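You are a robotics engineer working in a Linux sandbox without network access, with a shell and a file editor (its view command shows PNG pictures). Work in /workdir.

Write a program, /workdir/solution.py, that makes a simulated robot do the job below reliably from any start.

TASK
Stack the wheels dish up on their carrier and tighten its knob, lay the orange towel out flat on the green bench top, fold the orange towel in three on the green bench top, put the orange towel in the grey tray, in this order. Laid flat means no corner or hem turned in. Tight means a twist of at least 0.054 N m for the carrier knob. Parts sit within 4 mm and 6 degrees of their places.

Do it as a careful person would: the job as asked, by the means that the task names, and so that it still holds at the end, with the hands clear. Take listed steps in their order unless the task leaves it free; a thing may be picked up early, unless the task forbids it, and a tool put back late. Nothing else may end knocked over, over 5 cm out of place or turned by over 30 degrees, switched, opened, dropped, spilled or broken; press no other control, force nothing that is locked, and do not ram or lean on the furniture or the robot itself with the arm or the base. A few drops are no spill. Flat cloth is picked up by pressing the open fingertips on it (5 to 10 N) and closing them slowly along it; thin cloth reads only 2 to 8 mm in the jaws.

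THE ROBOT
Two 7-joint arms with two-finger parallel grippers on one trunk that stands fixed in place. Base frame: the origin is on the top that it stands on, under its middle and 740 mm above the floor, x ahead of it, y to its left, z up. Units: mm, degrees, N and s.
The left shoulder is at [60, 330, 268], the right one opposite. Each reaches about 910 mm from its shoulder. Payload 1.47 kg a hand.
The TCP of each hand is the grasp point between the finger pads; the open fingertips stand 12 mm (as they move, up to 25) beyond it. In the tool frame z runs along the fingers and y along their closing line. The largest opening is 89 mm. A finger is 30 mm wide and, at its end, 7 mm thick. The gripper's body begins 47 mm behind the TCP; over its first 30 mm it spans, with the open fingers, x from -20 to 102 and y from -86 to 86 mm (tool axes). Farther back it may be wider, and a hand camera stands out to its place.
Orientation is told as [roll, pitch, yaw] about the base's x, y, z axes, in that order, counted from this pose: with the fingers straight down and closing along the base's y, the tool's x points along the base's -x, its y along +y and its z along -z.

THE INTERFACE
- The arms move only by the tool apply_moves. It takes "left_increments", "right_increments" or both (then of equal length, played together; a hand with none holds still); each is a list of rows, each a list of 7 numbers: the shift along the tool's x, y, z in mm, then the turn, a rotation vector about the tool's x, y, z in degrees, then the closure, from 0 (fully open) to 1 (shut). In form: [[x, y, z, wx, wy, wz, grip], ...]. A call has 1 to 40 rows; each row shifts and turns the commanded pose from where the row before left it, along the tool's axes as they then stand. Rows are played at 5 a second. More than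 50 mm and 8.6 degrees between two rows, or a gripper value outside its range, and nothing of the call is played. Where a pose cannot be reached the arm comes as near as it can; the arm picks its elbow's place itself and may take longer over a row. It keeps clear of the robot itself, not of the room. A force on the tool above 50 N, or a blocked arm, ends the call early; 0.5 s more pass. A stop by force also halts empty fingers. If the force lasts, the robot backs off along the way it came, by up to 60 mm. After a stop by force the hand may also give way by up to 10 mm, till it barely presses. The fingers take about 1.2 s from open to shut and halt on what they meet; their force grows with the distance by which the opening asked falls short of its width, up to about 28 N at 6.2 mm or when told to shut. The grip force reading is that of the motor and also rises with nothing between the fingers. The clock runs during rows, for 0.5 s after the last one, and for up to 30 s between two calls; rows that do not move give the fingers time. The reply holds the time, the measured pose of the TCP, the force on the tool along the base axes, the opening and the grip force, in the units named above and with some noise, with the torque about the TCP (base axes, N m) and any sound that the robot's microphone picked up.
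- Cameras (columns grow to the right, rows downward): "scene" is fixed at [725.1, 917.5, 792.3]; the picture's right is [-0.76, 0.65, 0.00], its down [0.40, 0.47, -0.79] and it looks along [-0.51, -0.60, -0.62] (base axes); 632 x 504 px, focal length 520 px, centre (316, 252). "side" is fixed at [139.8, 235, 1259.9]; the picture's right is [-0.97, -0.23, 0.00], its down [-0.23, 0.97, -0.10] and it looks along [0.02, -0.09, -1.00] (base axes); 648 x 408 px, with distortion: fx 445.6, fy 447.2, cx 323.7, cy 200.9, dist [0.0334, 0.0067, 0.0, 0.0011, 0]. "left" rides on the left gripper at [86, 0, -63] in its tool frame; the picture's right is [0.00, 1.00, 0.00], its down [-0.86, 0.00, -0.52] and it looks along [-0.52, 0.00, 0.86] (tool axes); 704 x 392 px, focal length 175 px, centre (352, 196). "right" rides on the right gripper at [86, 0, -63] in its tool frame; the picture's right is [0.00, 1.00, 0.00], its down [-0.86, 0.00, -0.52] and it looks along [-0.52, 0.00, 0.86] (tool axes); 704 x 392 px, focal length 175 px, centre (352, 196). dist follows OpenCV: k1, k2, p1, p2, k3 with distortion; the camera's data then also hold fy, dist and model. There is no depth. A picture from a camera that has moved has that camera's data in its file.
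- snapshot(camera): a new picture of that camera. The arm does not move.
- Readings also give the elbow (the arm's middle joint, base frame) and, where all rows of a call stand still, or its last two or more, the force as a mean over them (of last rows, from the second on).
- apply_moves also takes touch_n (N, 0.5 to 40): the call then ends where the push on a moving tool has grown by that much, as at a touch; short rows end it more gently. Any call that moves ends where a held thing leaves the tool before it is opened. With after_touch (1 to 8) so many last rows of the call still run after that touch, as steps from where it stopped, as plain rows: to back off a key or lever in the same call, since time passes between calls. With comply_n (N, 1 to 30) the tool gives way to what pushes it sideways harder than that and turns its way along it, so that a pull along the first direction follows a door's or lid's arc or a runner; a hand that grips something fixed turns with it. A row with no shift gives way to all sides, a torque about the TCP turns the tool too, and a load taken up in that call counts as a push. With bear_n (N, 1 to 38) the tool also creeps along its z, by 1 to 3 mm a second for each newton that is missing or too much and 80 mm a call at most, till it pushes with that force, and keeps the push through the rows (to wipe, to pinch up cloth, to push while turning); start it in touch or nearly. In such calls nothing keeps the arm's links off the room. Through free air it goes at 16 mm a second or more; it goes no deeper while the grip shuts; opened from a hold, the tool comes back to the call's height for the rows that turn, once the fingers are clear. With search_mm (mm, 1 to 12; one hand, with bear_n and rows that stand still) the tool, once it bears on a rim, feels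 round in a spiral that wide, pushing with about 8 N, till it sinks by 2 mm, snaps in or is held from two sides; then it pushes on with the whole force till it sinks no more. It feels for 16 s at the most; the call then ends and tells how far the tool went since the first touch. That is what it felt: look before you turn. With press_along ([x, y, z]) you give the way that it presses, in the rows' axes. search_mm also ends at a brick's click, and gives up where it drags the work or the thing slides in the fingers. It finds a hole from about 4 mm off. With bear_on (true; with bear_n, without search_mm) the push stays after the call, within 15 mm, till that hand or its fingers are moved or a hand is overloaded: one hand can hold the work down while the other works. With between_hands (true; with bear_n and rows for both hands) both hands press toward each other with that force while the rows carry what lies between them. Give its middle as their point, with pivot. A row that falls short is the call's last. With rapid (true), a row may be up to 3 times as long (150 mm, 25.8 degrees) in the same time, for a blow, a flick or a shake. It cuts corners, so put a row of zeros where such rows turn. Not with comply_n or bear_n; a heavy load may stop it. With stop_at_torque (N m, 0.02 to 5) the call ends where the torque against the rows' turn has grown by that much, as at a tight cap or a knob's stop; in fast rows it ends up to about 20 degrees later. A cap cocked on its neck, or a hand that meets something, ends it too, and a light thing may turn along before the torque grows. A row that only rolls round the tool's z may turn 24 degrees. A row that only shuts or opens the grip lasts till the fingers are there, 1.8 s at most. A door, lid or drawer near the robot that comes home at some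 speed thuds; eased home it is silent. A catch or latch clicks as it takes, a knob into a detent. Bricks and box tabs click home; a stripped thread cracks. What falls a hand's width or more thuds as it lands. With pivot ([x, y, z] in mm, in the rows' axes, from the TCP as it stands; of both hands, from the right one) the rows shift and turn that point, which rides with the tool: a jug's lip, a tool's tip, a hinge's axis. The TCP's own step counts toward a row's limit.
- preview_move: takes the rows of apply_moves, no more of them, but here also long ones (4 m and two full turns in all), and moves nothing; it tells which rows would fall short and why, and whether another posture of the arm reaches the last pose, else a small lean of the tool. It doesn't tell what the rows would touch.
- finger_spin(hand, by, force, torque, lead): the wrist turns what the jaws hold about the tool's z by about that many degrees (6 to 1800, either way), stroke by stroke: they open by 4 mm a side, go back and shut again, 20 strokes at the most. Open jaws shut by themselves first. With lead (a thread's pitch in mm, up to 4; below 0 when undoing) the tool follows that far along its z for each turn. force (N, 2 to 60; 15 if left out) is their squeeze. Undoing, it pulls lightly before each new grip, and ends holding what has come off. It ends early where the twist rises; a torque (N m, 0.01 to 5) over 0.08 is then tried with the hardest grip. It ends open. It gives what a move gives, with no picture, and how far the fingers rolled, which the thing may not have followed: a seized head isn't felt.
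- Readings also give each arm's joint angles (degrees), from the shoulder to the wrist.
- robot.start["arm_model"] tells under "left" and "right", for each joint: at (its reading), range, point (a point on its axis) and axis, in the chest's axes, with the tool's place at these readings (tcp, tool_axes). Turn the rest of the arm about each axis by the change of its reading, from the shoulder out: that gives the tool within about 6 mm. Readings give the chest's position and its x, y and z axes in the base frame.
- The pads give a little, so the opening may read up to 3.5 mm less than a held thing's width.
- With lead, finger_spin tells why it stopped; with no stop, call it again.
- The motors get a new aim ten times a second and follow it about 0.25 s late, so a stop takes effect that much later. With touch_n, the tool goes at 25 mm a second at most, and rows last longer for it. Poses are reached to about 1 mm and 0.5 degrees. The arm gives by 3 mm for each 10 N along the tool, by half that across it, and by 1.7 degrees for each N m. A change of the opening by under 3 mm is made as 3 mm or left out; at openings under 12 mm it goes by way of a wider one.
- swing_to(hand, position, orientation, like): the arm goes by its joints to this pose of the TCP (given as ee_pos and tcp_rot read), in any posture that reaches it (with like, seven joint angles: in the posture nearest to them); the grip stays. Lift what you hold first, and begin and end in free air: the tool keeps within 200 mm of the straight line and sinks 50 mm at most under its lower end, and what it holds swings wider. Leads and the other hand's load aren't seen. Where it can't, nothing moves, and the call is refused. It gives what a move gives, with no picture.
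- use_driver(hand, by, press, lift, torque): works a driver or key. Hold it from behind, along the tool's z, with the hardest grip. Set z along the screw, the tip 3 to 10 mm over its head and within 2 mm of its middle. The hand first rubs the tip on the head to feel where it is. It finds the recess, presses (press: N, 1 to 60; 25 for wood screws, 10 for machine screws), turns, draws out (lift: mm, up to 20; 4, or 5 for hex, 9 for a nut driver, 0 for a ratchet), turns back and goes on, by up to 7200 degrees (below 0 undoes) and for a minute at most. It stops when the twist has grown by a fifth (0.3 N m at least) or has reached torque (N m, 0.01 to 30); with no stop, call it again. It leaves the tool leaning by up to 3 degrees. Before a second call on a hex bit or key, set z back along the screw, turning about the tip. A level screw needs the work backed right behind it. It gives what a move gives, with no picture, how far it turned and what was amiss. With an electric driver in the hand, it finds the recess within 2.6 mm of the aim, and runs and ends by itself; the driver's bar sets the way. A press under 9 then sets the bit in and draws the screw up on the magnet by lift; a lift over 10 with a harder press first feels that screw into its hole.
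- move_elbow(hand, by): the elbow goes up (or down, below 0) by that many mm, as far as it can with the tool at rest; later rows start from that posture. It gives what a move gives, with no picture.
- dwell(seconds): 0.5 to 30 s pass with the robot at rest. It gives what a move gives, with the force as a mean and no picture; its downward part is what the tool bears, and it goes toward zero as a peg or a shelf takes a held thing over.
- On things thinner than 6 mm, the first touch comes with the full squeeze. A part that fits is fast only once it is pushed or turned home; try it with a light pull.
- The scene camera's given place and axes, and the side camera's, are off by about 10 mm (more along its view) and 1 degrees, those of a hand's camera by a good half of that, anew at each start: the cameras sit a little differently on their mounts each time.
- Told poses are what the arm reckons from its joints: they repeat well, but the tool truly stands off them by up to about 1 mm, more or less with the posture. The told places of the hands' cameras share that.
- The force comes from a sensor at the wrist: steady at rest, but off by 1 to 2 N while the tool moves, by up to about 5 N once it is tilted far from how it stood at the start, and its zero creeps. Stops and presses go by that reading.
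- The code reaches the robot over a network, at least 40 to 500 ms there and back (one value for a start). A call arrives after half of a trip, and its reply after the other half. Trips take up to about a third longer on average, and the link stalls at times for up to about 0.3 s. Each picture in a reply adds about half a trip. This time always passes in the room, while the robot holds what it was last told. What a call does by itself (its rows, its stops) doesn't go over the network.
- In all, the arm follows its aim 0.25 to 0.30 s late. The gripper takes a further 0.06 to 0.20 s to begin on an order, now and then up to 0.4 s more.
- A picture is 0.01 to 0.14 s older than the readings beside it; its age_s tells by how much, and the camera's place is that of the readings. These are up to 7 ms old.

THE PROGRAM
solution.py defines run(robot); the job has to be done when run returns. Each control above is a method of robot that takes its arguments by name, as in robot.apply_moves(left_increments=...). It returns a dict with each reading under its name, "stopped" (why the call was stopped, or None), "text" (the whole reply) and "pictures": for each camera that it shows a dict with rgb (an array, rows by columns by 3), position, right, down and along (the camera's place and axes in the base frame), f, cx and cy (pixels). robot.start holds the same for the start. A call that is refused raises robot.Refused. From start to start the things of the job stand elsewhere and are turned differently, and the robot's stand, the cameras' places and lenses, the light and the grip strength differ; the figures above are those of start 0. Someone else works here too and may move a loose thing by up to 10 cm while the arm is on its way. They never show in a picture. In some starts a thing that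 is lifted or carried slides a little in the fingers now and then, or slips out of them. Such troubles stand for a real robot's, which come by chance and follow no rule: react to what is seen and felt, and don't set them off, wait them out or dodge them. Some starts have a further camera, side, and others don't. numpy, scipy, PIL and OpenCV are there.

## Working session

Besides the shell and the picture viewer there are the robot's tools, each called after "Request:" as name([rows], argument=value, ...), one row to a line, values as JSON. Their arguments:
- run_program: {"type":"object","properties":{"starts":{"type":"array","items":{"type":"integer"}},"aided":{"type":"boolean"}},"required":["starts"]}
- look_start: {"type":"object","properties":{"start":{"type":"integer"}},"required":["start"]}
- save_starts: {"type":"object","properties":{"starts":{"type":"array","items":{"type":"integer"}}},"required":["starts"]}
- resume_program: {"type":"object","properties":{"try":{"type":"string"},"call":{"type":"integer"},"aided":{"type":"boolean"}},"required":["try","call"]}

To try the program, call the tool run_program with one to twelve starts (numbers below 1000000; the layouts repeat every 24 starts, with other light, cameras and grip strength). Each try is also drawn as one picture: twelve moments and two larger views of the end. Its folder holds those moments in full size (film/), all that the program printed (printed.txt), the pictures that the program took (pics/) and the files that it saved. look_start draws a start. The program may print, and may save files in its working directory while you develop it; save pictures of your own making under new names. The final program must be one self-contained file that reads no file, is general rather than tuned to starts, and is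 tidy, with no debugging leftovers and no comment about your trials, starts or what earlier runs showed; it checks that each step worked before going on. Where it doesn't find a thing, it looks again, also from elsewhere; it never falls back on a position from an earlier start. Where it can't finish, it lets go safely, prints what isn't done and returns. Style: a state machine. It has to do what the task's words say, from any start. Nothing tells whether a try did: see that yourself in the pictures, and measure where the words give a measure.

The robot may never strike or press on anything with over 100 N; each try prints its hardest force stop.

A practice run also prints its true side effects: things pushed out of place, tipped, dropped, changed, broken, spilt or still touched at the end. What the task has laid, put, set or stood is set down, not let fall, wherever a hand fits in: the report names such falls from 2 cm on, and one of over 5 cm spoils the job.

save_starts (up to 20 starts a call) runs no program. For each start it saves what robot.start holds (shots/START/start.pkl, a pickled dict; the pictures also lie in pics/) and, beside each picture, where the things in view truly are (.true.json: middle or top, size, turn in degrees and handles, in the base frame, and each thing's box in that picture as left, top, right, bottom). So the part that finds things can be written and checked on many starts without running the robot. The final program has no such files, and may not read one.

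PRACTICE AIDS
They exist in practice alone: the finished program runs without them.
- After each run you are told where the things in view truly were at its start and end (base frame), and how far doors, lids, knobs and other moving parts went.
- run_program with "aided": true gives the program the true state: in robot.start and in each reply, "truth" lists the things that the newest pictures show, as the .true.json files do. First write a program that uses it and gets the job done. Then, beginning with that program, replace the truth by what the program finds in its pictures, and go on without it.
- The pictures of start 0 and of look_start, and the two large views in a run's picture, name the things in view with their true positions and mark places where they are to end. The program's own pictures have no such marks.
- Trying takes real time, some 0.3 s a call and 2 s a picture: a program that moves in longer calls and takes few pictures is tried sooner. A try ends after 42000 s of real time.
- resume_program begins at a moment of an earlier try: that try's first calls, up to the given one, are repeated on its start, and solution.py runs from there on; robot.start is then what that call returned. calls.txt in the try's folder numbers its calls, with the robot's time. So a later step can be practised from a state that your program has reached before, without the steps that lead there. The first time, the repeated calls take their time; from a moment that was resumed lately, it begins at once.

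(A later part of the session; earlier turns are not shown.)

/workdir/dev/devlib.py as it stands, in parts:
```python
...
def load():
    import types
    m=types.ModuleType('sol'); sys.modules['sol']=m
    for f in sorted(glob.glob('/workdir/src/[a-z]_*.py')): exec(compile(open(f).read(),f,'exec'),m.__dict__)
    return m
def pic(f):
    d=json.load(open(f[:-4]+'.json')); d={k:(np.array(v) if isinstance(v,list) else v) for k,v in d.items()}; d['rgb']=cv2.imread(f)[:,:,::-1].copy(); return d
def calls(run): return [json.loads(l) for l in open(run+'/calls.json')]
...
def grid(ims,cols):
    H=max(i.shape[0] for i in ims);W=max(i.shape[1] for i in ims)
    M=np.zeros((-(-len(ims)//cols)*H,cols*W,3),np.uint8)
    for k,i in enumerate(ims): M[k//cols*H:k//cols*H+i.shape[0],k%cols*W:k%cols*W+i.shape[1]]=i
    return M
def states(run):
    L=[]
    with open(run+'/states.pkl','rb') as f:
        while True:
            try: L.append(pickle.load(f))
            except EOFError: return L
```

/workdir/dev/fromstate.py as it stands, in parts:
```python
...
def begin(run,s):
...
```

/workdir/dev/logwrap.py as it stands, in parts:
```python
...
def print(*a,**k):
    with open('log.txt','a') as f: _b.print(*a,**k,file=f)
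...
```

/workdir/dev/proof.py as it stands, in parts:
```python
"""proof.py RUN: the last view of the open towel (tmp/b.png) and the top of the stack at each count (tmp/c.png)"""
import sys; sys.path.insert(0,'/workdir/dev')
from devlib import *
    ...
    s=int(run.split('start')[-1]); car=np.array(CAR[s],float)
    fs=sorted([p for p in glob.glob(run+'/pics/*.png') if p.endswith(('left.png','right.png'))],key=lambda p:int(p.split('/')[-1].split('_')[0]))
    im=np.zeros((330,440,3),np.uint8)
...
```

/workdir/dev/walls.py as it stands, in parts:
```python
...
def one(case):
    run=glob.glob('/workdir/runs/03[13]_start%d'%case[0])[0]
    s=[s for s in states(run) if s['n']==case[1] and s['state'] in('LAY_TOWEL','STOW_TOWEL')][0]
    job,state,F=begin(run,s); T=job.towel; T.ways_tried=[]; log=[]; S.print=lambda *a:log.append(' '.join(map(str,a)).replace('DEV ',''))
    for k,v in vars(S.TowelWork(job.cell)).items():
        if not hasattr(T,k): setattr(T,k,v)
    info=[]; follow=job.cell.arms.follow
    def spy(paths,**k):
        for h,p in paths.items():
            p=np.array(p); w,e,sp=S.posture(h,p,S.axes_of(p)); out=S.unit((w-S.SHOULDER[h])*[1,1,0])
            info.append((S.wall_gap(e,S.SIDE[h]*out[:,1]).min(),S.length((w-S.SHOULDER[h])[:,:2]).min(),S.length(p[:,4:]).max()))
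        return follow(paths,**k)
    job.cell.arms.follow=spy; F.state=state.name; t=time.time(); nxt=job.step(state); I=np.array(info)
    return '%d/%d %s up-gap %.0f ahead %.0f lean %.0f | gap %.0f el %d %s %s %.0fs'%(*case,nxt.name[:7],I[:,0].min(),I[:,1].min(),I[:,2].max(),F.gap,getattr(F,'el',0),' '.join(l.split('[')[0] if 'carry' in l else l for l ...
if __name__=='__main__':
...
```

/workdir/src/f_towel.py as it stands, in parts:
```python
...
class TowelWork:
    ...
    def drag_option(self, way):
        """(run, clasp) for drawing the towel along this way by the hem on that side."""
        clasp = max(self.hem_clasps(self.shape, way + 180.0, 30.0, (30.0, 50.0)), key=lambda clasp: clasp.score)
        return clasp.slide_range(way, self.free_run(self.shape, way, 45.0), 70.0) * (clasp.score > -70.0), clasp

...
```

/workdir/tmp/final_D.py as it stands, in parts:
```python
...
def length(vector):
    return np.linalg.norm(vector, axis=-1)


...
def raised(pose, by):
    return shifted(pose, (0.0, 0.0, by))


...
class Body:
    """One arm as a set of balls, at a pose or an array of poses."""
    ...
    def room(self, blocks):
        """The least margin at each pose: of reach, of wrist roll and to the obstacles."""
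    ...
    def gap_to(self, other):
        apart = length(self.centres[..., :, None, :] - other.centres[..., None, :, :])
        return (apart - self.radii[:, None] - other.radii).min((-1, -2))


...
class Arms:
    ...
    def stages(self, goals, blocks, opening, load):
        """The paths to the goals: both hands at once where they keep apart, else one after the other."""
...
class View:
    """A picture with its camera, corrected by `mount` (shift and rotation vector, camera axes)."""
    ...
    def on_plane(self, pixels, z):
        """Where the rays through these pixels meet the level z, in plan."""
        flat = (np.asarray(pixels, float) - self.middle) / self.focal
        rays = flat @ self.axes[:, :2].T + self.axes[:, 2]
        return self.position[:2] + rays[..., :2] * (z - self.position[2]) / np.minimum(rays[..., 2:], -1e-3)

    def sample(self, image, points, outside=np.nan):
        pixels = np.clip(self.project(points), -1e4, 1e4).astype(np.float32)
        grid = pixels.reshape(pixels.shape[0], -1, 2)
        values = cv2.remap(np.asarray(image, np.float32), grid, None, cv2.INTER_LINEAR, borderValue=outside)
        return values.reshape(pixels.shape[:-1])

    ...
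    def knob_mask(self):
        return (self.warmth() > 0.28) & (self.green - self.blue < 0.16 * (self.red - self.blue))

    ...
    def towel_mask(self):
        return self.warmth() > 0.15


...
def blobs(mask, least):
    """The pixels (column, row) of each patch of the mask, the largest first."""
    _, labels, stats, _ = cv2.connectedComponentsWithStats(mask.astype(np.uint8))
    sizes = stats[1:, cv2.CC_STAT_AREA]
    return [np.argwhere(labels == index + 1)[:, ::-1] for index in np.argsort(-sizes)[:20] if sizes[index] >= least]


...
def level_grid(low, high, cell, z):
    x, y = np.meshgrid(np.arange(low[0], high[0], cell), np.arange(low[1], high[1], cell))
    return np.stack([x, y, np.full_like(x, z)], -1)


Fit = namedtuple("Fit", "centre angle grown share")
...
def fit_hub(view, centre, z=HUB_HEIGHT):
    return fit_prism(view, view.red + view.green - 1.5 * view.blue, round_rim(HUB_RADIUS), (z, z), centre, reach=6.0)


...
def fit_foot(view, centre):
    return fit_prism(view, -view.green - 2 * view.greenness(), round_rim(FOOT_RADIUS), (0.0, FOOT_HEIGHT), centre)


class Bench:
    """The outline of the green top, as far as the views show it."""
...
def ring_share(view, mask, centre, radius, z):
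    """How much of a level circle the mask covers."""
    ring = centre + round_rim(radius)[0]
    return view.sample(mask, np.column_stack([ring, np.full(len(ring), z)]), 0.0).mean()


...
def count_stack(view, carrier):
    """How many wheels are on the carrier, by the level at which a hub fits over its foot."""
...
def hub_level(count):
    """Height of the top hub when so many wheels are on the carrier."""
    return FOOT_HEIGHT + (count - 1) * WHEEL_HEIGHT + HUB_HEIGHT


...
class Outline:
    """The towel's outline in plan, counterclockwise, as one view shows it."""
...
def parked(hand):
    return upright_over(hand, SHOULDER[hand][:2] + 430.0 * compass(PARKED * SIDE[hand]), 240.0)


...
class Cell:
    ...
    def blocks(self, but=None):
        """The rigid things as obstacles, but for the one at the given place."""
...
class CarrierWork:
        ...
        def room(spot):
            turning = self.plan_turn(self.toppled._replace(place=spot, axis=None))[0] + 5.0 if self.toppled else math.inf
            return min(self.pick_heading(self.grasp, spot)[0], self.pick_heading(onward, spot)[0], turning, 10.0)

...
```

View /workdir/tmp/b.png

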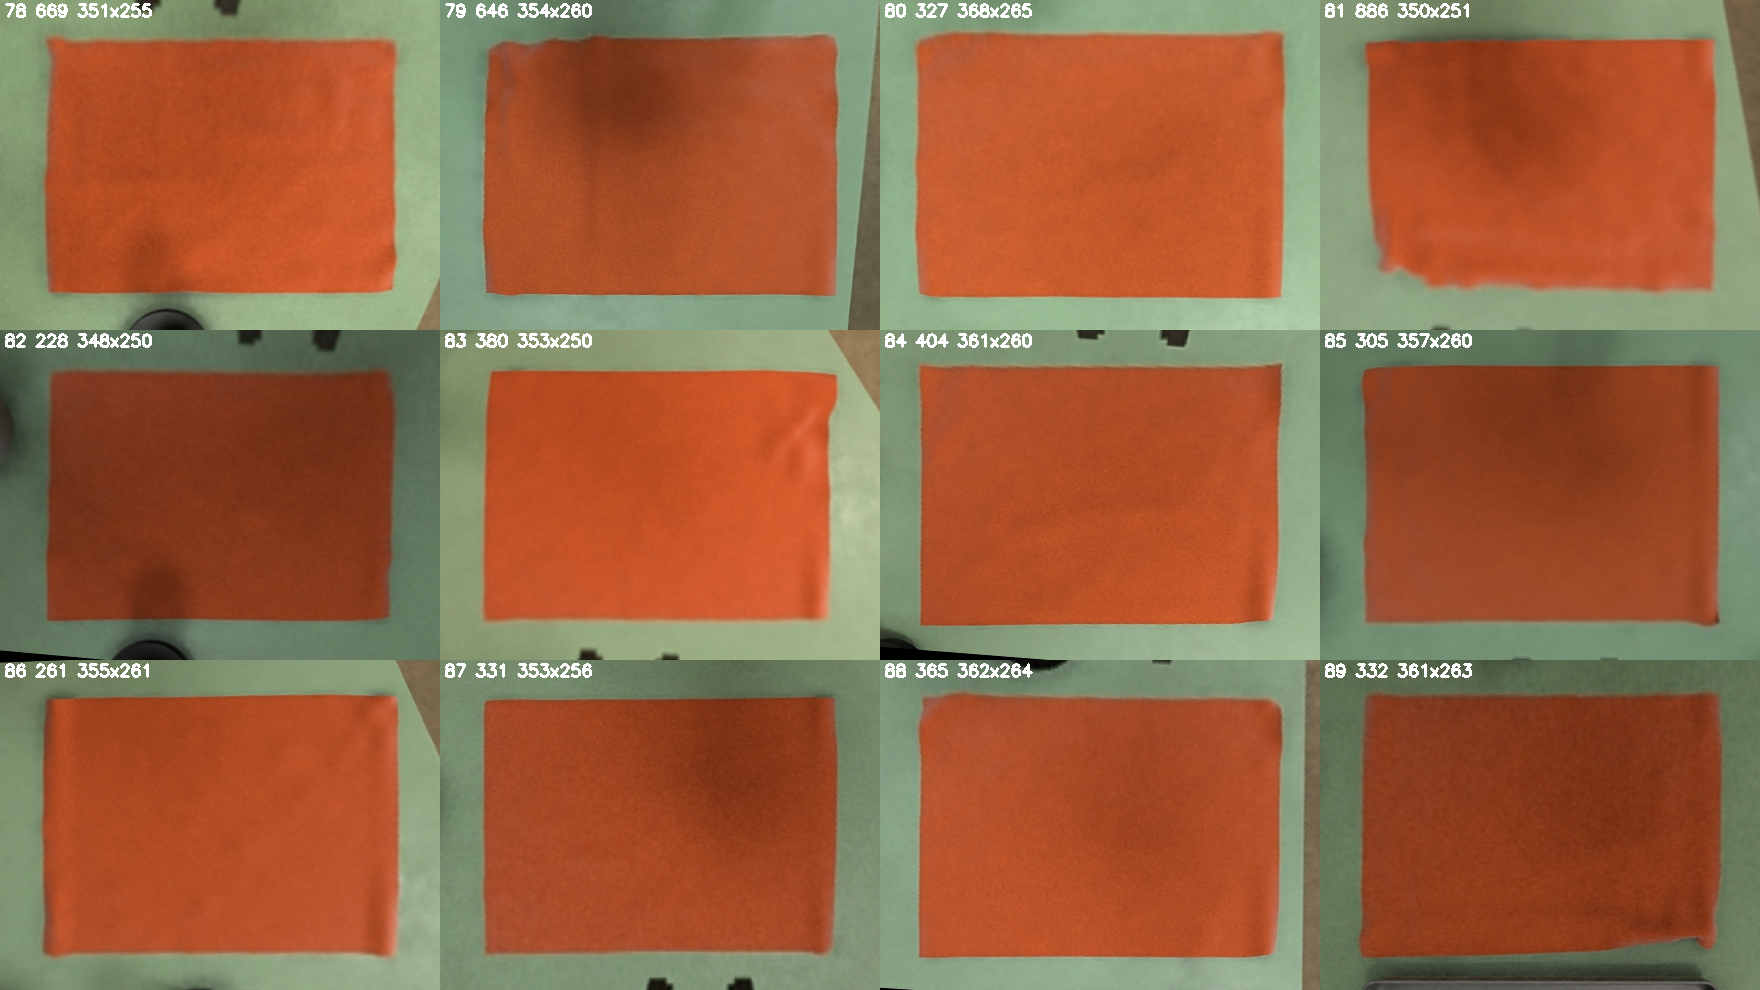

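View /workdir/tmp/c.png

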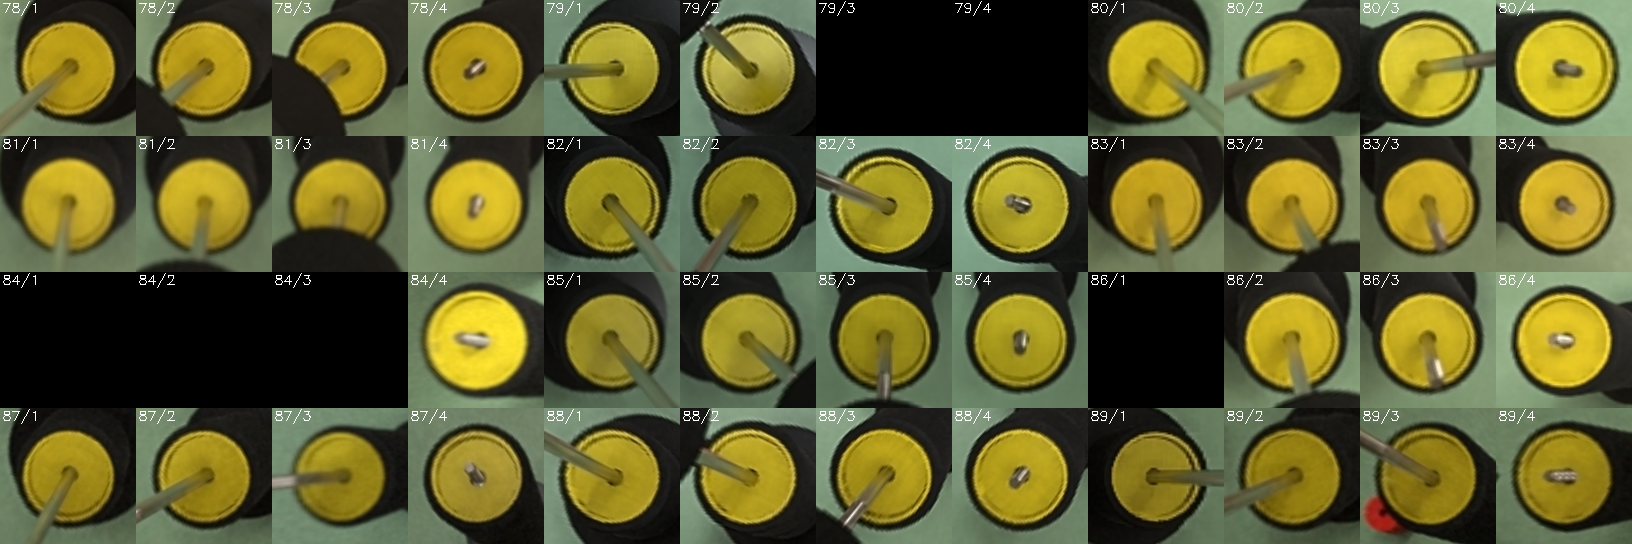

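```bash
cd /workdir && python3 - <<'E'
import sys; sys.path.insert(0,'/workdir/dev')
from devlib import *
S=load(); S.print=lambda *a:None
def files(s): return sorted([p for p in glob.glob('/workdir/runs/065_start%d/pics/*.png'%s) if p.endswith(('left.png','right.png'))],key=lambda p:int(p.split('/')[-1].split('_')[0]))
tops=[]
for s,car in ((79,(418,279)),(84,(102,-188)),(86,(204,-80))):
    car=np.array(car,float); best={}
    for f in files(s)[2:]:
        v=S.View(pic(f))
        if S.length(v.position[:2]-car)>330 or v.position[2]<180: continue
        c=S.count_stack(v,S.fit_foot(v,car).centre)
        if not c: continue
        fit=S.fit_hub(v,car,S.hub_level(c))
        if S.ring_share(v,v.knob_mask(),fit.centre,11.,136.)<.2 and fit.share>best.get(c,(0,))[0]:
            g=S.level_grid(fit.centre-34,fit.centre+34.01,.5,S.hub_level(c))[:136,:136]
            best[c]=(fit.share,np.dstack([v.sample(v.picture['rgb'][...,k],g,0.) for k in (2,1,0)]).astype(np.uint8).copy(),f.split('/')[-1][:3])
    for c in range(1,5):
        _,t,n=best.get(c,(0,np.zeros((136,136,3),np.uint8),'')); cv2.putText(t,'%d/%d %s'%(s,c,n),(2,12),0,.45,(255,255,255),1); tops.append(t)
cv2.imwrite('/workdir/tmp/c.png',grid(tops,12))
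for s in (81,89,78):
    out=[]
    for f in files(s)[30:]:
        v=S.View(pic(f)); b=S.blobs(v.towel_mask(),300)
        if v.position[2]<280 or not b: continue
        try: o=S.Outline(v,v.on_plane(b[0],2.).mean(0))
        except Exception: continue
        out.append('%s:%.0f'%(f.split('/')[-1][:3],o.area/904))
    print(s,' '.join(out))
E
```

```text
81 192:36 220:87 236:89 267:93 282:95 300:34 320:13 321:15 323:14 324:16 326:14 352:29 354:27 402:100 404:99 439:93 452:96 474:93 496:81 520:91 534:32 535:99 537:92 538:47 540:91 555:38 558:20 568:47 576:37 578:37 597:34 618:54 620:52 641:72 677:88 692:98 708:32 710:25 719:34 732:33 742:31 753:31 778:22 780:21 797:48 822:49 839:73 869:95 871:95 886:92 902:34 916:44 921:37
89 205:34 238:60 247:55 264:89 277:90 308:93 332:100 351:33 353:19 366:39 373:36
78 192:38 231:95 259:96 276:96 299:93 315:96 335:33 343:15 356:32 375:15 376:14 380:14 381:19 383:15 412:50 414:50 457:59 474:49 483:49 505:55 512:52 513:49 515:53 518:55 528:55 529:53 531:54 532:44 534:55 550:61 574:92 592:95 615:96 649:93 669:96 691:33 714:32 719:35
```

View /workdir/tmp/c.png

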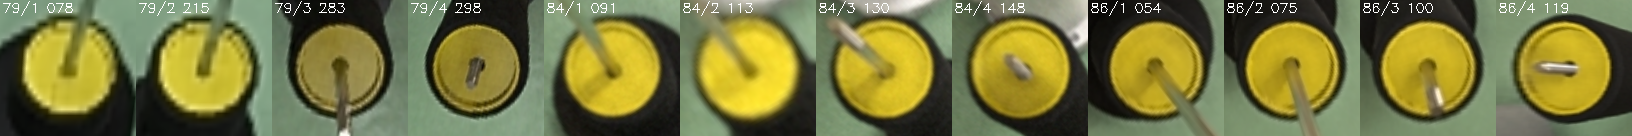

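```bash
cd /workdir && python3 - <<'E'
import sys; sys.path.insert(0,'/workdir/dev')
from devlib import *
def files(s): return sorted([p for p in glob.glob('/workdir/runs/065_start%d/pics/*.png'%s) if p.endswith(('left.png','right.png'))],key=lambda p:int(p.split('/')[-1].split('_')[0]))
ims=[]
for s,n in ((81,282),(81,692),(81,886),(89,332)):
    fs=[f for f in files(s) if int(f.split('/')[-1][:3])>=n][:3]
    for f in fs:
        im=cv2.imread(f)[0:300,90:614].copy(); cv2.putText(im,'%d %s'%(s,f.split('/')[-1]),(4,16),0,.55,(255,255,255),2); ims.append(im)
cv2.imwrite('/workdir/tmp/b.png',grid(ims,3))
for f in files(81):
    n=int(f.split('/')[-1][:3])
    if 515<n<545:
        d=pic(f); x=np.cross(d['right'],-0.517*d['down']+0.856*d['along']); z=-0.517*d['down']+0.856*d['along']
        print(f.split('/')[-1],(d['position']-86*x+63*z).round(),z.round(2))
E
```

```text
520_left.png [309.  -5. 245.] [ 0. -0. -1.]
522_left.png [338. 220. 171.] [ 0.  0. -1.]
524_left.png [ 231. -111.  171.] [-0.  0. -1.]
534_left.png [429. 451. 318.] [-0. -0. -1.]
535_right.png [ 431. -118.  320.] [-0. -0. -1.]
537_left.png [430. 121. 320.] [-0. -0. -1.]
538_right.png [ 433. -448.  321.] [-0. -0. -1.]
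540_left.png [314.  12. 246.] [-0. -0. -1.]
542_left.png [338. 218. 169.] [-0. -0. -1.]
544_left.png [ 232. -112.  171.] [-0. -0. -1.]
```

View /workdir/tmp/b.png

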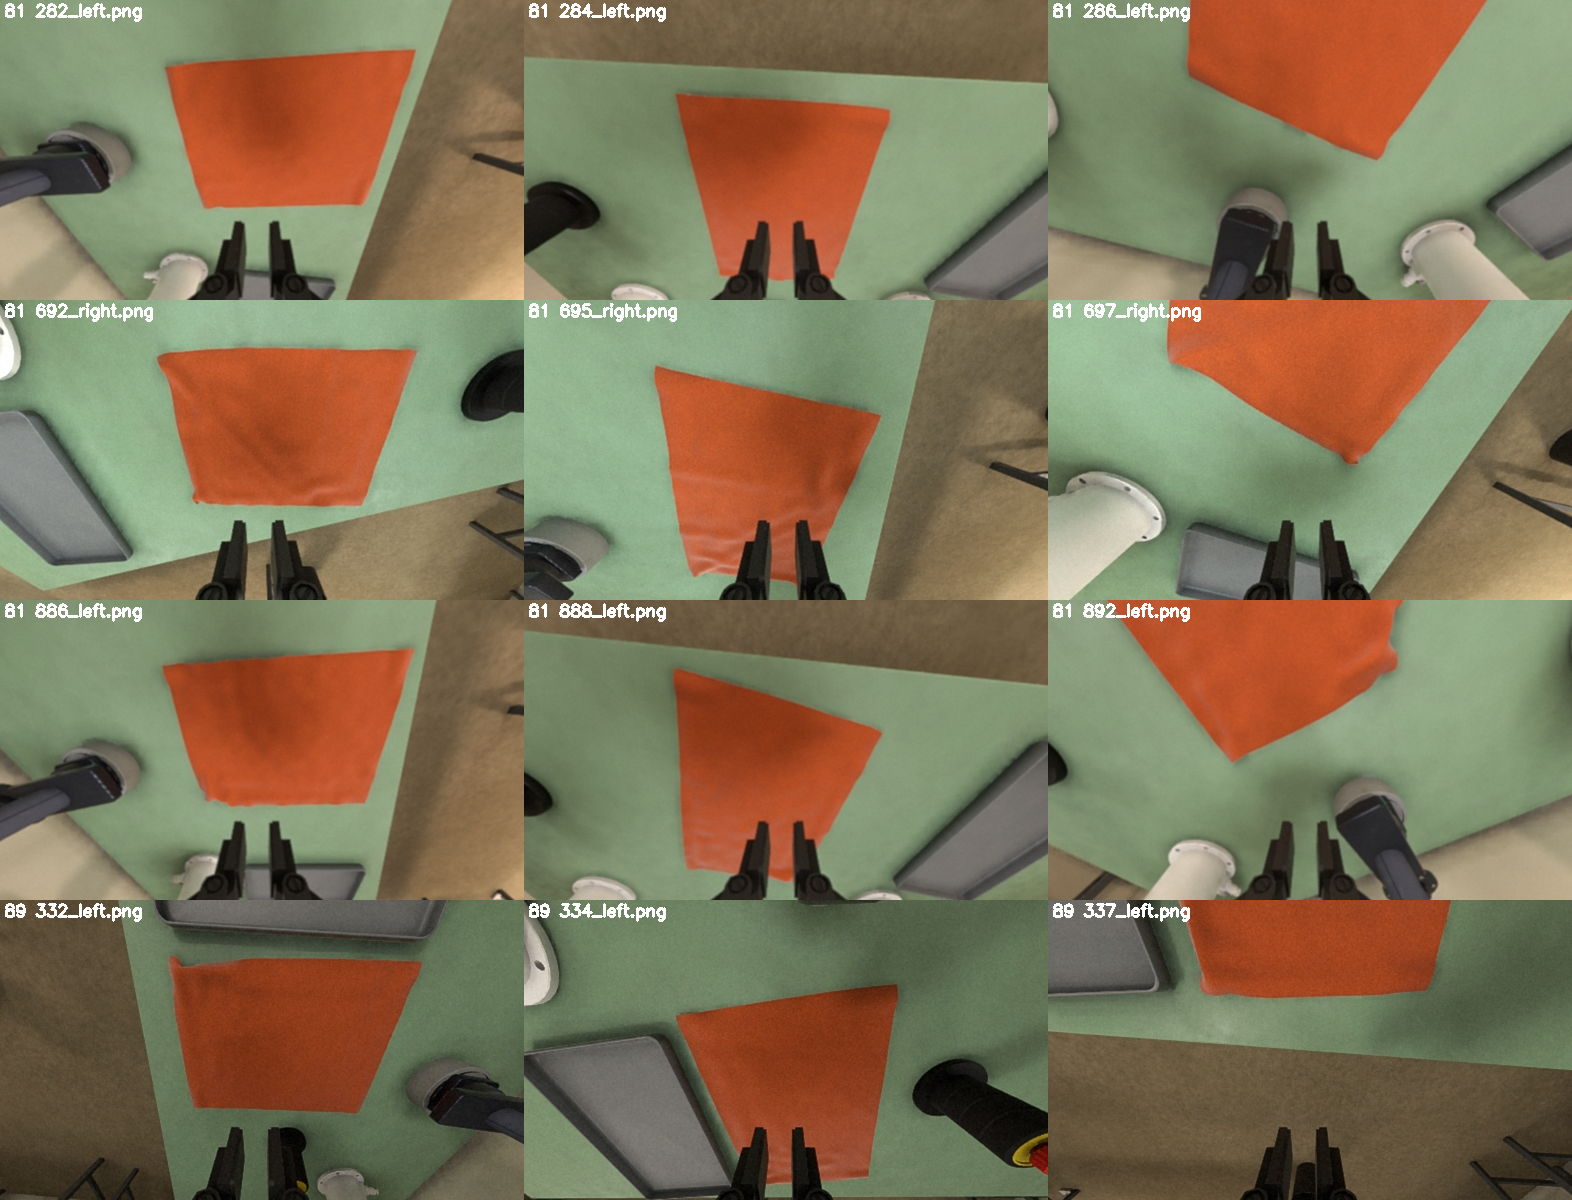

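```bash
cd /workdir && python3 - <<'E'
import sys; sys.path.insert(0,'/workdir/dev')
from devlib import *
def files(s): return sorted([p for p in glob.glob('/workdir/runs/065_start%d/pics/*.png'%s) if '/000_' not in p],key=lambda p:int(p.split('/')[-1].split('_')[0]))
for s,rngs in ((81,[(455,475)]),(78,[(345,492)])):
    L=[l.split() for l in open('/workdir/runs/065_start%d/calls.txt'%s)]; fs=files(s); k=0; t0=0; out=[]
    print(s,len(fs),sum(l[3]=='snapshot' for l in L))
    for l in L:
        n,t=int(l[0]),float(l[1]); x=''
        if l[3]=='snapshot':
            f=fs[k]; k+=1; d=pic(f); z=-0.517*d['down']+0.856*d['along']; ax=np.cross(d['right'],z)
            x='[%s %s h%.0f]\n'%(f.split('/')[-1][:5],(d['position']-86*ax+63*z).round().astype(int).tolist(),np.degrees(np.arctan2(ax[1],ax[0])))
        if any(a<=n<=b for a,b in rngs): out.append('%d%s'%(n,x) if x else '%s%.1f'%({'apply_moves':'m','move_elbow':'E','dwell':'D','swing_to':'SW'}[l[3]],t-t0))
        t0=t
    print(' '.join(out))
E
ls runs/065_start81/film; python3 - <<'E'
import cv2
a=cv2.imread('/workdir/runs/065_start89/pics/332_left.png')[35:115,240:380]; b=cv2.imread('/workdir/runs/065_start89/pics/334_left.png')[100:180,210:350]; c=cv2.imread('/workdir/runs/065_start89/pics/337_left.png')[25:105,190:330]
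import numpy as np
cv2.imwrite('/workdir/tmp/c.png',cv2.resize(np.hstack([a,b,c]),None,fx=3.5,fy=3.5,interpolation=cv2.INTER_CUBIC))
E
```

```text
81 160 160
m4.1 E1.1 m1.6 m4.9 m9.5 m3.3 m2.3 m4.4 463[520_l [309, -5, 245] h-24]
 m2.5 465[522_l [338, 220, 171] h-90]
 m2.8 467[524_l [231, -111, 171] h-91]
 m3.2 m3.5 D1.8 m2.5 m2.5 m17.6 m1.0 m8.5
78 122 122
m5.6 E1.1 m1.5 E1.1 m1.1 E1.1 m1.3 E1.1 m1.3 E1.1 m1.4 m12.4 m4.7 m10.0 m3.4 m3.8 m5.0 362[412_l [350, 208, 238] h-98]
 m1.8 364[414_l [325, 188, 293] h-104]
 m5.5 m6.5 367[418_l [255, 402, 80] h162]
 m2.7 m7.6 m5.9 m1.8 m5.0 E1.3 m1.4 E1.1 m1.4 E1.0 m2.5 E1.1 m1.5 E1.0 m1.5 E1.0 m2.0 E1.0 m2.0 m1.7 E1.0 m1.2 E1.3 m1.6 E1.0 m1.0 E1.0 m2.2 E1.2 m1.9 E1.1 m0.9 E1.1 m5.0 m3.1 m2.5 m1.7 405[457_r [284, 171, 244] h-54]
 m4.9 SW2.3 m5.3 409[461_l [333, 329, 85] h124]
 m2.7 m1.0 m7.1 m2.0 m1.6 m2.5 SW3.9 m7.4 m5.8 m3.2 m1.8 421[474_r [285, 165, 244] h-47]
 m4.9 SW2.4 m4.3 m8.1 426[480_l [102, 61, 90] h160]
 m5.3 m1.8 429[483_r [231, 132, 245] h-36]
 m4.3 431[485_l [384, 270, 86] h-111]
 m2.7 m1.0 m3.1 m3.0 E1.1 m1.0 E1.1 m1.0 E1.2 m1.5 E1.3 m0.9 m4.9 E1.5 m1.6 m5.9 m2.4 m1.9 450[505_l [307, 160, 245] h-50]
 m2.7 m4.7 D1.7 m2.2 m2.4 m16.4 457[512_l [430, 451, 321] h-45]
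 458[513_r [430, -120, 320] h45]
 m2.6 460[515_l [429, 120, 321] h-45]
 461[516_r [429, -450, 319] h45]
 m3.2 463[518_l [281, 128, 246] h-13]
 m2.8 m5.3 D1.8 m2.5 m2.4 m13.3 E1.4 m3.3 472[528_l [364, 450, 320] h0]
 473[529_r [366, -121, 319] h-0]
 m3.3 475[531_l [365, 121, 321] h0]
 476[532_r [366, -450, 318] h-0]
 m2.8 478[534_l [294, 144, 245] h-9]
 m3.4 480[536_l [204, -8, 84] h161]
 m2.7 m0.9 m7.4 m4.4 m7.2 m1.3 E1.1 m1.6 E1.2 m4.6 m2.3 m1.9
00_0s.png
01_49s.png
02_105s.png
03_191s.png
04_305s.png
05_485s.png
06_709s.png
07_875s.png
08_1083s.png
09_1418s.png
10_1755s.png
11_2166s.png
```

View /workdir/tmp/c.png

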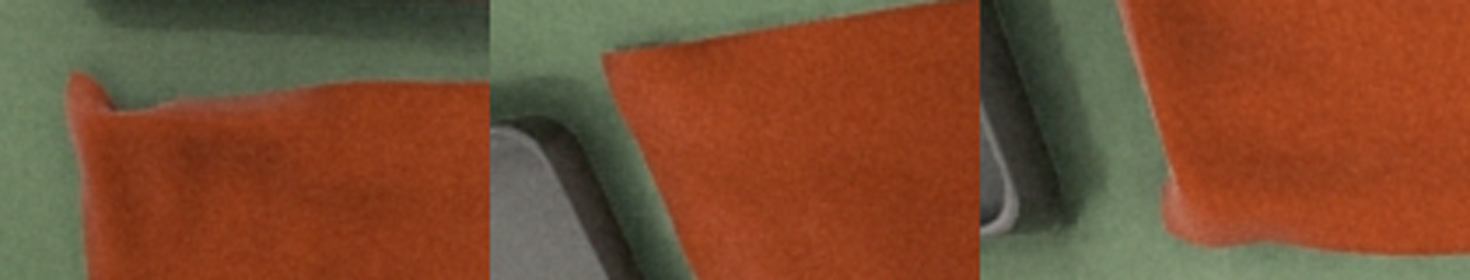

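```bash
cd /workdir && cat dev/fake.py | head -30; cat > tmp/rec81.py <<'E'
import sys; sys.path.insert(0,'/workdir/dev')
from fromstate import *
S.print=lambda *a:None
run='/workdir/runs/063_start71'; job,state,F=begin(run,[s for s in states(run) if s['state']=='CHECK_TOWEL'][0]); c=job.cell; T=job.towel; A=c.arms
R='/workdir/runs/065_start81/pics/'
fs=sorted([p for p in glob.glob(R+'*.png') if '/000_' not in p],key=lambda p:int(p.split('/')[-1].split('_')[0]))
c.bench=S.Bench([S.View(pic(f)) for f in fs[:4]]); c.carrier=np.array([344.,340]); c.tray=S.Fit(np.array([303.,-460]),-13.,0,1); c.knob=None; c.wheels=[]; c.missed_pinches=[]
T.outline=S.Outline(S.View(pic(R+'520_left.png')),np.array([300.,0])); T.shape=T.outline.box; c.towel=T.shape.centre; print(T.shape)
A.aim={'left':np.array([231.,-111,170,-91,0,0]),'right':S.parked('right')}
A.reading=dict(A.reading); A.reading.update({'left_gripper_width':34.,'right_gripper_width':34.,'right_joint angles':[-46,0,0,117,0,63,0],'left_joint angles':[69,0,0,117,0,63,0]})
for way in (T.shape.angle,T.shape.angle+180):
    r,cl=T.drag_option(way); goals={h:S.raised(p,60.) for h,p in cl.poses.items()}
    print('way',round(way),r,round(cl.score),{h:g.round() for h,g in goals.items()})
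    for st in A.stages(goals,c.blocks(),16.,0.):
        print(' stage',list(st))
        for i in range(len(next(iter(st.values())))):
            P={h:st[h][i] if h in st else (goals[h] if st is not None and h in done else A.aim[h]) for h in S.HANDS} if 'done' in dir() else {h:st[h][i] if h in st else A.aim[h] for h in S.HANDS}
            print('  ',*[P[h].round() for h in S.HANDS],round(S.Body('left',P['left'],34.).gap_to(S.Body('right',P['right'],34.))),[round(S.Body(h,P[h],34.).room(c.blocks())) for h in S.HANDS])
        done=set(st)
    done=set()
E
python3 tmp/rec81.py
```

```text
"""kinematic stand-in for offline planner checks"""
import sys; sys.path.insert(0,'/workdir/dev')
from devlib import *
S=load()
def truth_cell(s):
    d=pickle.load(open(f'/workdir/shots/{s}/start.pkl','rb')); L=layout(s)
    class R: start=d; Refused=RuntimeError; n=0
    c=S.Cell(R)
    T=lambda n:[t for t in L if t['name']==n and 'centre' in t]
    P=lambda t:np.array(t['centre'][:2])
    c.wheels=[P(t) for t in T('dish wheel')]; c.knob=P(T('carrier knob')[0]); c.carrier=P(T('wheel carrier')[0]); c.towel=P(T('orange towel')[0])
    t=T('grey tray')[0]; c.tray=S.Fit(P(t),S.wrap(t['yaw']+90,180),0,1)
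    b=[t for t in L if t['name']=='green bench top'][0]; y=b['top'][1]
    B=S.Bench.__new__(S.Bench); B.corners=np.array([[535,y-645],[535,y+645],[-175,y+645],[-175,y-645.]]); B.inward=S.turned(S.unit(np.roll(B.corners,-1,0)-B.corners),90.); B.low,B.high=B.corners.min(0),B.corners.max(0); c.bench=B
    c.truth=L
    return c
Oblong(centre=array([290. , -18.5]), angle=72.23541259765625, length=345.0243835449219, width=251.2317352294922)
way 72 45.0 -2 {'left': array([ 242.,  145.,   84., -198.,   -0.,    0.]), 'right': array([424.,  86.,  84., -18.,   0.,  -0.])}
 stage ['left']
   [ 231. -111.  170.  -91.    0.    0.] [ 359. -639.  240.  -46.    0.    0.] 22 [94, 122]
   [ 246.  -66.  156. -109.    0.    0.] [ 359. -639.  240.  -46.    0.    0.] 48 [111, 122]
   [ 255.  -21.  141. -127.    0.    0.] [ 359. -639.  240.  -46.    0.    0.] 91 [99, 122]
   [ 259.   23.  127. -144.    0.    0.] [ 359. -639.  240.  -46.    0.    0.] 149 [78, 122]
   [ 258.   65.  113. -162.    0.    0.] [ 359. -639.  240.  -46.    0.    0.] 215 [56, 122]
   [ 252.  106.   99. -180.    0.    0.] [ 359. -639.  240.  -46.    0.    0.] 267 [34, 122]
   [ 242.  145.   84. -198.    0.    0.] [ 359. -639.  240.  -46.    0.    0.] 302 [13, 122]
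 stage ['right']
   [ 242.  145.   84. -198.   -0.    0.] [ 359. -639.  240.  -46.    0.    0.] 302 [13, 122]
   [ 242.  145.   84. -198.   -0.    0.] [ 400. -607.  229.  -44.    0.    0.] 297 [13, 139]
   [ 242.  145.   84. -198.   -0.    0.] [ 438. -570.  218.  -42.    0.    0.] 294 [13, 155]
   [ 242.  145.   84. -198.   -0.    0.] [ 471. -528.  207.  -40.    0.    0.] 293 [13, 151]
   [ 242.  145.   84. -198.   -0.    0.] [ 500. -481.  196.  -38.    0.    0.] 292 [13, 146]
   [ 242.  145.   84. -198.   -0.    0.] [ 523. -430.  184.  -36.    0.    0.] 294 [13, 137]
   [ 242.  145.   84. -198.   -0.    0.] [ 541. -375.  173.  -34.    0.    0.] 296 [13, 128]
   [ 242.  145.   84. -198.   -0.    0.] [ 551. -318.  162.  -32.    0.    0.] 300 [13, 132]
   [ 242.  145.   84. -198.   -0.    0.] [ 555. -259.  151.  -30.    0.    0.] 305 [13, 127]
   [ 242.  145.   84. -198.   -0.    0.] [ 552. -199.  140.  -28.    0.    0.] 312 [13, 122]
   [ 242.  145.   84. -198.   -0.    0.] [ 541. -138.  129.  -26.    0.    0.] 268 [13, 117]
   [ 242.  145.   84. -198.   -0.    0.] [523. -79. 118. -24.   0.   0.] 211 [13, 113]
   [ 242.  145.   84. -198.   -0.    0.] [497. -21. 107. -22.   0.   0.] 153 [13, 108]
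   [ 242.  145.   84. -198.   -0.    0.] [464.  34.  95. -20.   0.   0.] 94 [13, 103]
   [ 242.  145.   84. -198.   -0.    0.] [424.  86.  84. -18.   0.   0.] 35 [13, 98]
way 252 45.0 0 {'left': array([ 157., -119.,   84., -198.,   -0.,    0.]), 'right': array([ 339., -180.,   84.,  -18.,    0.,   -0.])}
 stage ['left']
   [ 231. -111.  170.  -91.    0.    0.] [ 359. -639.  240.  -46.    0.    0.] 22 [94, 122]
   [205. -76. 156. -96.   0.   0.] [ 359. -639.  240.  -46.    0.    0.] 25 [84, 122]
   [ 185.  -49.  141. -103.    0.    0.] [ 359. -639.  240.  -46.    0.    0.] 41 [70, 122]
   [ 171.  -40.  127. -112.    0.    0.] [ 359. -639.  240.  -46.    0.    0.] 54 [51, 122]
   [ 164.  -51.  113. -125.    0.    0.] [ 359. -639.  240.  -46.    0.    0.] 59 [43, 122]
   [ 160.  -80.   99. -147.    0.    0.] [ 359. -639.  240.  -46.    0.    0.] 68 [52, 122]
   [ 157. -119.   84. -198.    0.    0.] [ 359. -639.  240.  -46.    0.    0.] 28 [39, 122]
 stage ['right']
   [ 157. -119.   84. -198.   -0.    0.] [ 359. -639.  240.  -46.    0.    0.] 28 [39, 122]
   [ 157. -119.   84. -198.   -0.    0.] [ 390. -585.  223.  -43.    0.    0.] 23 [39, 126]
   [ 157. -119.   84. -198.   -0.    0.] [ 412. -529.  205.  -40.    0.    0.] 19 [39, 130]
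   [ 157. -119.   84. -198.   -0.    0.] [ 426. -472.  188.  -37.    0.    0.] 19 [39, 135]
   [ 157. -119.   84. -198.   -0.    0.] [ 430. -415.  171.  -33.    0.    0.] 22 [39, 121]
   [ 157. -119.   84. -198.   -0.    0.] [ 426. -360.  153.  -30.    0.    0.] 27 [39, 104]
   [ 157. -119.   84. -198.   -0.    0.] [ 414. -308.  136.  -27.    0.    0.] 35 [39, 98]
   [ 157. -119.   84. -198.   -0.    0.] [ 395. -260.  119.  -24.    0.    0.] 45 [39, 111]
   [ 157. -119.   84. -198.   -0.    0.] [ 369. -217.  102.  -21.    0.    0.] 55 [39, 123]
   [ 157. -119.   84. -198.   -0.    0.] [ 339. -180.   84.  -18.    0.    0.] 35 [39, 107]
```

```bash
cd /workdir && sed -n '467,470p' runs/065_start81/calls.txt && python3 - <<'E'
import sys; sys.path.insert(0,'/workdir/dev')
from devlib import *
def files(s): return sorted([p for p in glob.glob('/workdir/runs/065_start%d/pics/*.png'%s) if '/000_' not in p],key=lambda p:int(p.split('/')[-1].split('_')[0]))
for s,rngs in ((81,[(240,270),(415,500)]),(78,[(283,326)])):
    L=[l.split() for l in open('/workdir/runs/065_start%d/calls.txt'%s)]; fs=files(s); k=0; t0=0; out=[]
    for l in L:
        n,t=int(l[0]),float(l[1]); x=''
        if l[3]=='snapshot':
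            f=fs[k]; k+=1; d=pic(f); z=-0.517*d['down']+0.856*d['along']; ax=np.cross(d['right'],z)
            x='[%s %s h%.0f]\n'%(f.split('/')[-1][:5],(d['position']-86*ax+63*z).round().astype(int).tolist(),np.degrees(np.arctan2(ax[1],ax[0])))
        if any(a<=n<=b for a,b in rngs): out.append('%d%s'%(n,x) if x else '%s%.1f'%({'apply_moves':'m','move_elbow':'E','dwell':'D','swing_to':'SW'}[l[3]],t-t0))
        t0=t
    print(s,' '.join(out))
E
python3 - <<'E'
import json,glob,collections
for run in sorted(glob.glob('/workdir/runs/0[3-6]*')):
    try: C=[json.loads(l) for l in open(run+'/calls.json')]
    except Exception: continue
    for c in C:
        st=c['r'].get('stopped') or ''
        if 'passed its limit' in st: print(run[-12:],c['n'],st[:85],{k:v for k,v in c['kw'].items() if 'incre' not in k},c['r']['left_ee_pos'],c['r']['right_ee_pos'])
E
```

```text
467 1116.2 s snapshot
468 1119.4 s apply_moves
469 1122.9 s apply_moves
470 1124.7 s dwell
81 240[282_l [291, -7, 245] h87]
 m2.5 242[284_l [432, -11, 170] h3]
 m2.5 244[286_l [117, -43, 170] h23]
 m4.1 E1.5 m1.2 248[291_l [276, 99, 84] h89]
 m2.8 m1.0 m7.5 m5.5 m3.2 m3.7 m1.9 256[300_r [454, -9, 244] h-88]
 m3.3 258[302_r [327, -470, 260] h-88]
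 m4.2 260[304_r [464, 91, 82] h8]
 m2.6 m1.1 m1.1 m1.0 m3.6 m1.9 267[311_r [466, 39, 89] h8]
 m3.8 D1.8 m8.8 m4.8 m9.8 m1.3 m3.9 m3.9 420[474_r [365, -1, 245] h-88]
 m2.6 422[476_r [353, -78, 170] h-87]
 m2.9 424[478_r [306, 260, 169] h-75]
 m3.4 m3.6 427[482_l [415, 180, 85] h96]
 m2.8 m12.3 m4.8 m2.2 m8.3 E1.3 m3.8 m4.9 m7.3 m3.9 m2.2 m3.9 440[496_l [299, 5, 245] h6]
 m1.9 442[498_l [374, 4, 169] h-1]
 m3.2 444[500_l [180, -47, 170] h-177]
 m4.9 SW2.0 m4.1 448[504_l [425, 107, 84] h97]
 m2.6 m7.6 m4.8 m1.9 m6.9 E1.5 m4.1 E1.1 m1.6 m4.9 m9.5 m3.3 m2.3 m4.4 463[520_l [309, -5, 245] h-24]
 m2.5 465[522_l [338, 220, 171] h-90]
 m2.8 467[524_l [231, -111, 171] h-91]
 m3.2 m3.5 D1.8 m2.5 m2.5 m17.6 m1.0 m8.5 476[534_l [429, 451, 318] h-45]
 477[535_r [431, -118, 320] h45]
 m2.7 479[537_l [430, 121, 320] h-45]
 480[538_r [433, -448, 321] h45]
 m3.8 482[540_l [314, 12, 246] h-21]
 m2.5 484[542_l [338, 218, 169] h-89]
 m2.9 486[544_l [232, -112, 171] h-91]
 m3.6 m3.7 489[547_l [208, 66, 85] h162]
 m2.8 m1.0 m7.9 m5.5 m2.5 m3.3 m1.9 497[555_l [251, -136, 245] h165]
 m4.5 499[558_r [325, -470, 260] h-88]
 m3.5
78 m1.0 m7.3 m5.8 m2.5 m2.3 m1.8 289[335_r [316, 257, 245] h-38]
 m5.1 E1.4 m1.1 E1.2 m1.1 E1.2 m1.0 297[343_r [237, -573, 259] h-61]
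 m5.7 299[345_r [408, 211, 82] h62]
 m2.7 m1.0 m0.9 m1.0 m4.3 m1.0 m2.4 m1.5 m2.0 309[356_r [317, 258, 246] h59]
 m3.2 311[358_r [412, 225, 84] h27]
 m2.7 m0.9 m1.0 m0.9 m3.5 m1.9 318[365_r [383, 257, 89] h28]
 m3.0 D1.7 m8.8 m2.7 m1.5 m2.4 m2.8 m1.7
031_start196 698 stopped in row 1 (left hand): the force on the tool passed its limit at 67 N (the rea {} [265.6, 294.7, 30.8] [134.3, 145.5, 27.3]
034_start246 180 stopped in row 1 (left hand): the force on the tool passed its limit at 59 N (the rea {} [89.5, 133.5, 29.4] [235.9, 3.0, 26.8]
```

```bash
cd /workdir && python3 - <<'E'
import json,glob,re
def show(run,a,b):
    for l in open(run+'/calls.json'):
        c=json.loads(l); r=c['r']
        if a<=c['n']<=b and 'left_ee_pos' in r:
            hs=[h for h in('left','right') if h+'_increments' in c['kw']]
            print('  ',c['n'],c['name'][:5],[(h[0],len(c['kw'][h+'_increments']),[round(x,1) for x in c['kw'][h+'_increments'][0]][2::4],r[h+'_ee_pos'][2],r[h+'_contact_force'],r[h+'_gripper_width']) for h in hs],(r['stopped'] or '')[:70])
for run,n in (('031_start196',698),('034_start246',180)):
    print(run); show('/workdir/runs/'+run,n-2,n+1)
k=0
for run in sorted(glob.glob('/workdir/runs/0[3-6]*'))[::-1]:
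    try: t=open(run+'/log.txt').read()
    except Exception: continue
    for m in re.finditer(r'a layer of the towel slipped out\nDEV FREE_HANDS (\d+)',t):
        if k<4: print(run[-12:]); n=int(m.group(1)); show(run,n+2,n+5); k+=1
E
```

```text
031_start196
   697 apply [('l', 9, [11.1, 0.8], 30.5, [0.8, 0.8, 2.1], 16.5), ('r', 9, [12.6, 0.8], 27.0, [-0.9, 0.0, 6.3], 16.1)] 
   698 apply [('l', 1, [0.7, 0.8], 30.8, [0.5, 1.1, 2.0], 15.6), ('r', 1, [-0.5, 0.8], 27.3, [-0.3, -0.4, 0.8], 16.1)] stopped in row 1 (left hand): the force on the tool passed its limit a
   699 apply [('l', 1, [0.7, 0.8], 29.9, [-0.7, 1.3, 5.7], 16.1), ('r', 1, [1.1, 0.8], 27.1, [-0.4, -0.3, 2.9], 16.1)] 
034_start246
   179 apply [('l', 9, [12.3, 0.8], 29.7, [0.0, -1.2, 1.8], 16.1), ('r', 9, [12.5, 0.8], 26.5, [-0.5, -0.6, 4.8], 15.7)] 
   180 apply [('l', 1, [0.8, 0.8], 29.4, [-0.1, -0.6, 3.9], 16.1), ('r', 1, [-0.1, 0.8], 26.8, [-0.2, -0.1, 1.3], 15.7)] stopped in row 1 (left hand): the force on the tool passed its limit a
   181 apply [('l', 1, [0.2, 0.8], 29.3, [0.2, -0.2, 4.1], 15.7), ('r', 1, [1.0, 0.8], 26.6, [-0.3, -0.2, 3.2], 15.7)] 
/053_start33
   298 apply [('r', 40, [5.0, 1.0], 75.0, [-0.8, 0.4, -0.2], 4.8)] 
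   299 apply [('r', 9, [5.0, 1.0], 42.0, [-0.5, 0.5, 0.7], 4.8)] stopped in row 9 (right hand): the force on the tool changed by as muc
   300 apply [('l', 2, [0.0, 0.4], 239.1, [-0.4, -0.4, -0.1], 57.6)] 
   301 apply [('r', 5, [0.0, 0.7], 112.8, [-0.8, 0.4, 0.1], 28.8)] 
040_start316
   734 apply [('r', 40, [5.0, 1.0], 74.4, [-0.2, -0.4, -0.4], 4.9)] 
   735 apply [('r', 9, [5.0, 1.0], 34.6, [-1.1, 0.2, 2.6], 5.2)] stopped in row 9 (right hand): the force on the tool changed by as muc
   736 apply [('l', 2, [0.0, 0.4], 239.6, [0.6, 0.1, -0.2], 57.6)] 
   737 apply [('r', 5, [0.0, 0.7], 103.2, [-0.8, -0.5, 0.1], 29.2)] 
034_start245
   326 apply [('r', 40, [5.0, 1.0], 74.3, [0.0, 0.1, 0.2], 5.2)] 
   327 apply [('r', 9, [5.0, 1.0], 32.4, [-0.2, -0.4, 3.4], 5.2)] stopped in row 9 (right hand): the force on the tool changed by as muc
   328 apply [('l', 2, [0.0, 0.0], 239.5, [-0.4, -0.3, -0.4], 87.6)] 
   329 apply [('r', 5, [0.0, 0.7], 101.4, [0.0, 0.2, -0.1], 29.2)] 
033_start205
   243 apply [('r', 40, [5.0, 1.0], 73.5, [-0.1, 0.0, 0.3], 5.1)] 
   244 apply [('r', 9, [5.0, 1.0], 39.3, [0.6, 0.0, 2.2], 5.5)] stopped in row 9 (right hand): the force on the tool changed by as muc
   245 apply [('l', 2, [0.0, 0.4], 238.3, [0.4, -0.3, -0.5], 57.7)] 
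   246 apply [('r', 5, [0.0, 0.7], 109.8, [0.3, -0.1, 0.5], 29.6)] 
```

```bash
cd /workdir && python3 - <<'E'
import json,glob,re,collections,numpy as np
N=collections.Counter(); B=collections.Counter(); stops=collections.Counter(); ex=[]
for run in sorted(glob.glob('/workdir/runs/0[0-6]*')):
    try: C=[json.loads(l) for l in open(run+'/calls.json')]
    except Exception: continue
    for c in C:
        r=c['r']
        if c['name']!='apply_moves' or 'left_ee_pos' not in r: continue
        st=r.get('stopped') or ''
        hs=[h for h in('left','right') if h+'_increments' in c['kw']]
        if 'passed its limit' in st:
            h='left' if 'left hand' in st else 'right'
            ex.append((run[-12:],c['n'],st[11:32],re.search(r'at (\d+) N',st).group(1),[k for k in c['kw'] if 'incre' not in k],r[h+'_ee_pos'],r[h+'_gripper_width'],np.round(r[h+'_joint angles']).astype(int).tolist()))
        for h in hs:
            o=round(88.9*(1-c['kw'][h+'_increments'][-1][6]))
            if r[h+'_ee_pos'][2]>70 and o in(16,34,89):
                N[o]+=1; B[o]+=np.linalg.norm(r[h+'_contact_force'])>6
print(dict(N),{k:int(v) for k,v in B.items()})
for e in ex[-14:]: print(*e)
E
```

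```text
{34: 9234, 89: 8916, 16: 6508} {34: 0, 89: 3, 16: 2}
/004_start19 11 row 4 (right hand): t 58 [] [279.3, 64.1, 123.4] 33.6 [85, 12, -34, 123, 31, 59, 50]
/007_start33 135 row 4 (right hand): t 50 [] [210.1, -339.3, 32.9] 7.9 [15, -23, -31, 174, -9, 49, 21]
/008_start17 105 row 5 (left hand): th 73 ['bear_n', 'search_mm'] [248.5, 202.5, 120.6] 55.4 [2, -31, 17, 162, 27, 65, 32]
s/008_start3 220 row 2 (right hand): t 50 ['rapid'] [300.2, 85.0, 137.5] 88.9 [118, 20, -60, 119, 15, 55, -60]
s/008_start3 223 row 3 (right hand): t 92 ['rapid'] [305.3, 74.5, 171.5] 88.9 [123, 15, -66, 118, 9, 59, -49]
016_start113 81 row 5 (left hand): th 50 ['bear_n', 'search_mm'] [239.7, 200.4, 97.8] 56.3 [4, -35, 34, 166, 23, 58, -12]
016_start113 100 row 5 (left hand): th 50 ['bear_n', 'search_mm'] [243.2, 201.8, 122.1] 55.2 [-4, -31, 25, 160, 28, 68, 25]
016_start114 37 row 1 (left hand): th 50 [] [414.0, 472.0, 53.4] 16.5 [-21, 6, -9, 143, 36, 41, 50]
017_start100 87 row 5 (left hand): th 50 ['bear_n', 'search_mm'] [257.1, -55.5, 121.6] 56.0 [33, 19, 29, 113, -2, 72, 20]
017_start102 211 row 4 (left hand): th 64 [] [84.3, 125.7, 29.3] 15.7 [50, -19, 30, 172, 33, 40, -157]
023_start124 89 row 5 (left hand): th 50 ['bear_n', 'search_mm', 'press_along'] [254.7, -53.2, 124.2] 55.6 [44, 1, 19, 134, 0, 45, 23]
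024_start108 91 row 1 (left hand): th 50 [] [108.5, -183.2, 122.9] 77.7 [56, 15, 26, 120, 5, 42, 108]
031_start196 698 row 1 (left hand): th 67 [] [265.6, 294.7, 30.8] 15.6 [-19, -20, 25, 172, 33, 39, 29]
034_start246 180 row 1 (left hand): th 59 [] [89.5, 133.5, 29.4] 16.1 [50, -21, 29, 173, 32, 41, -158]
```

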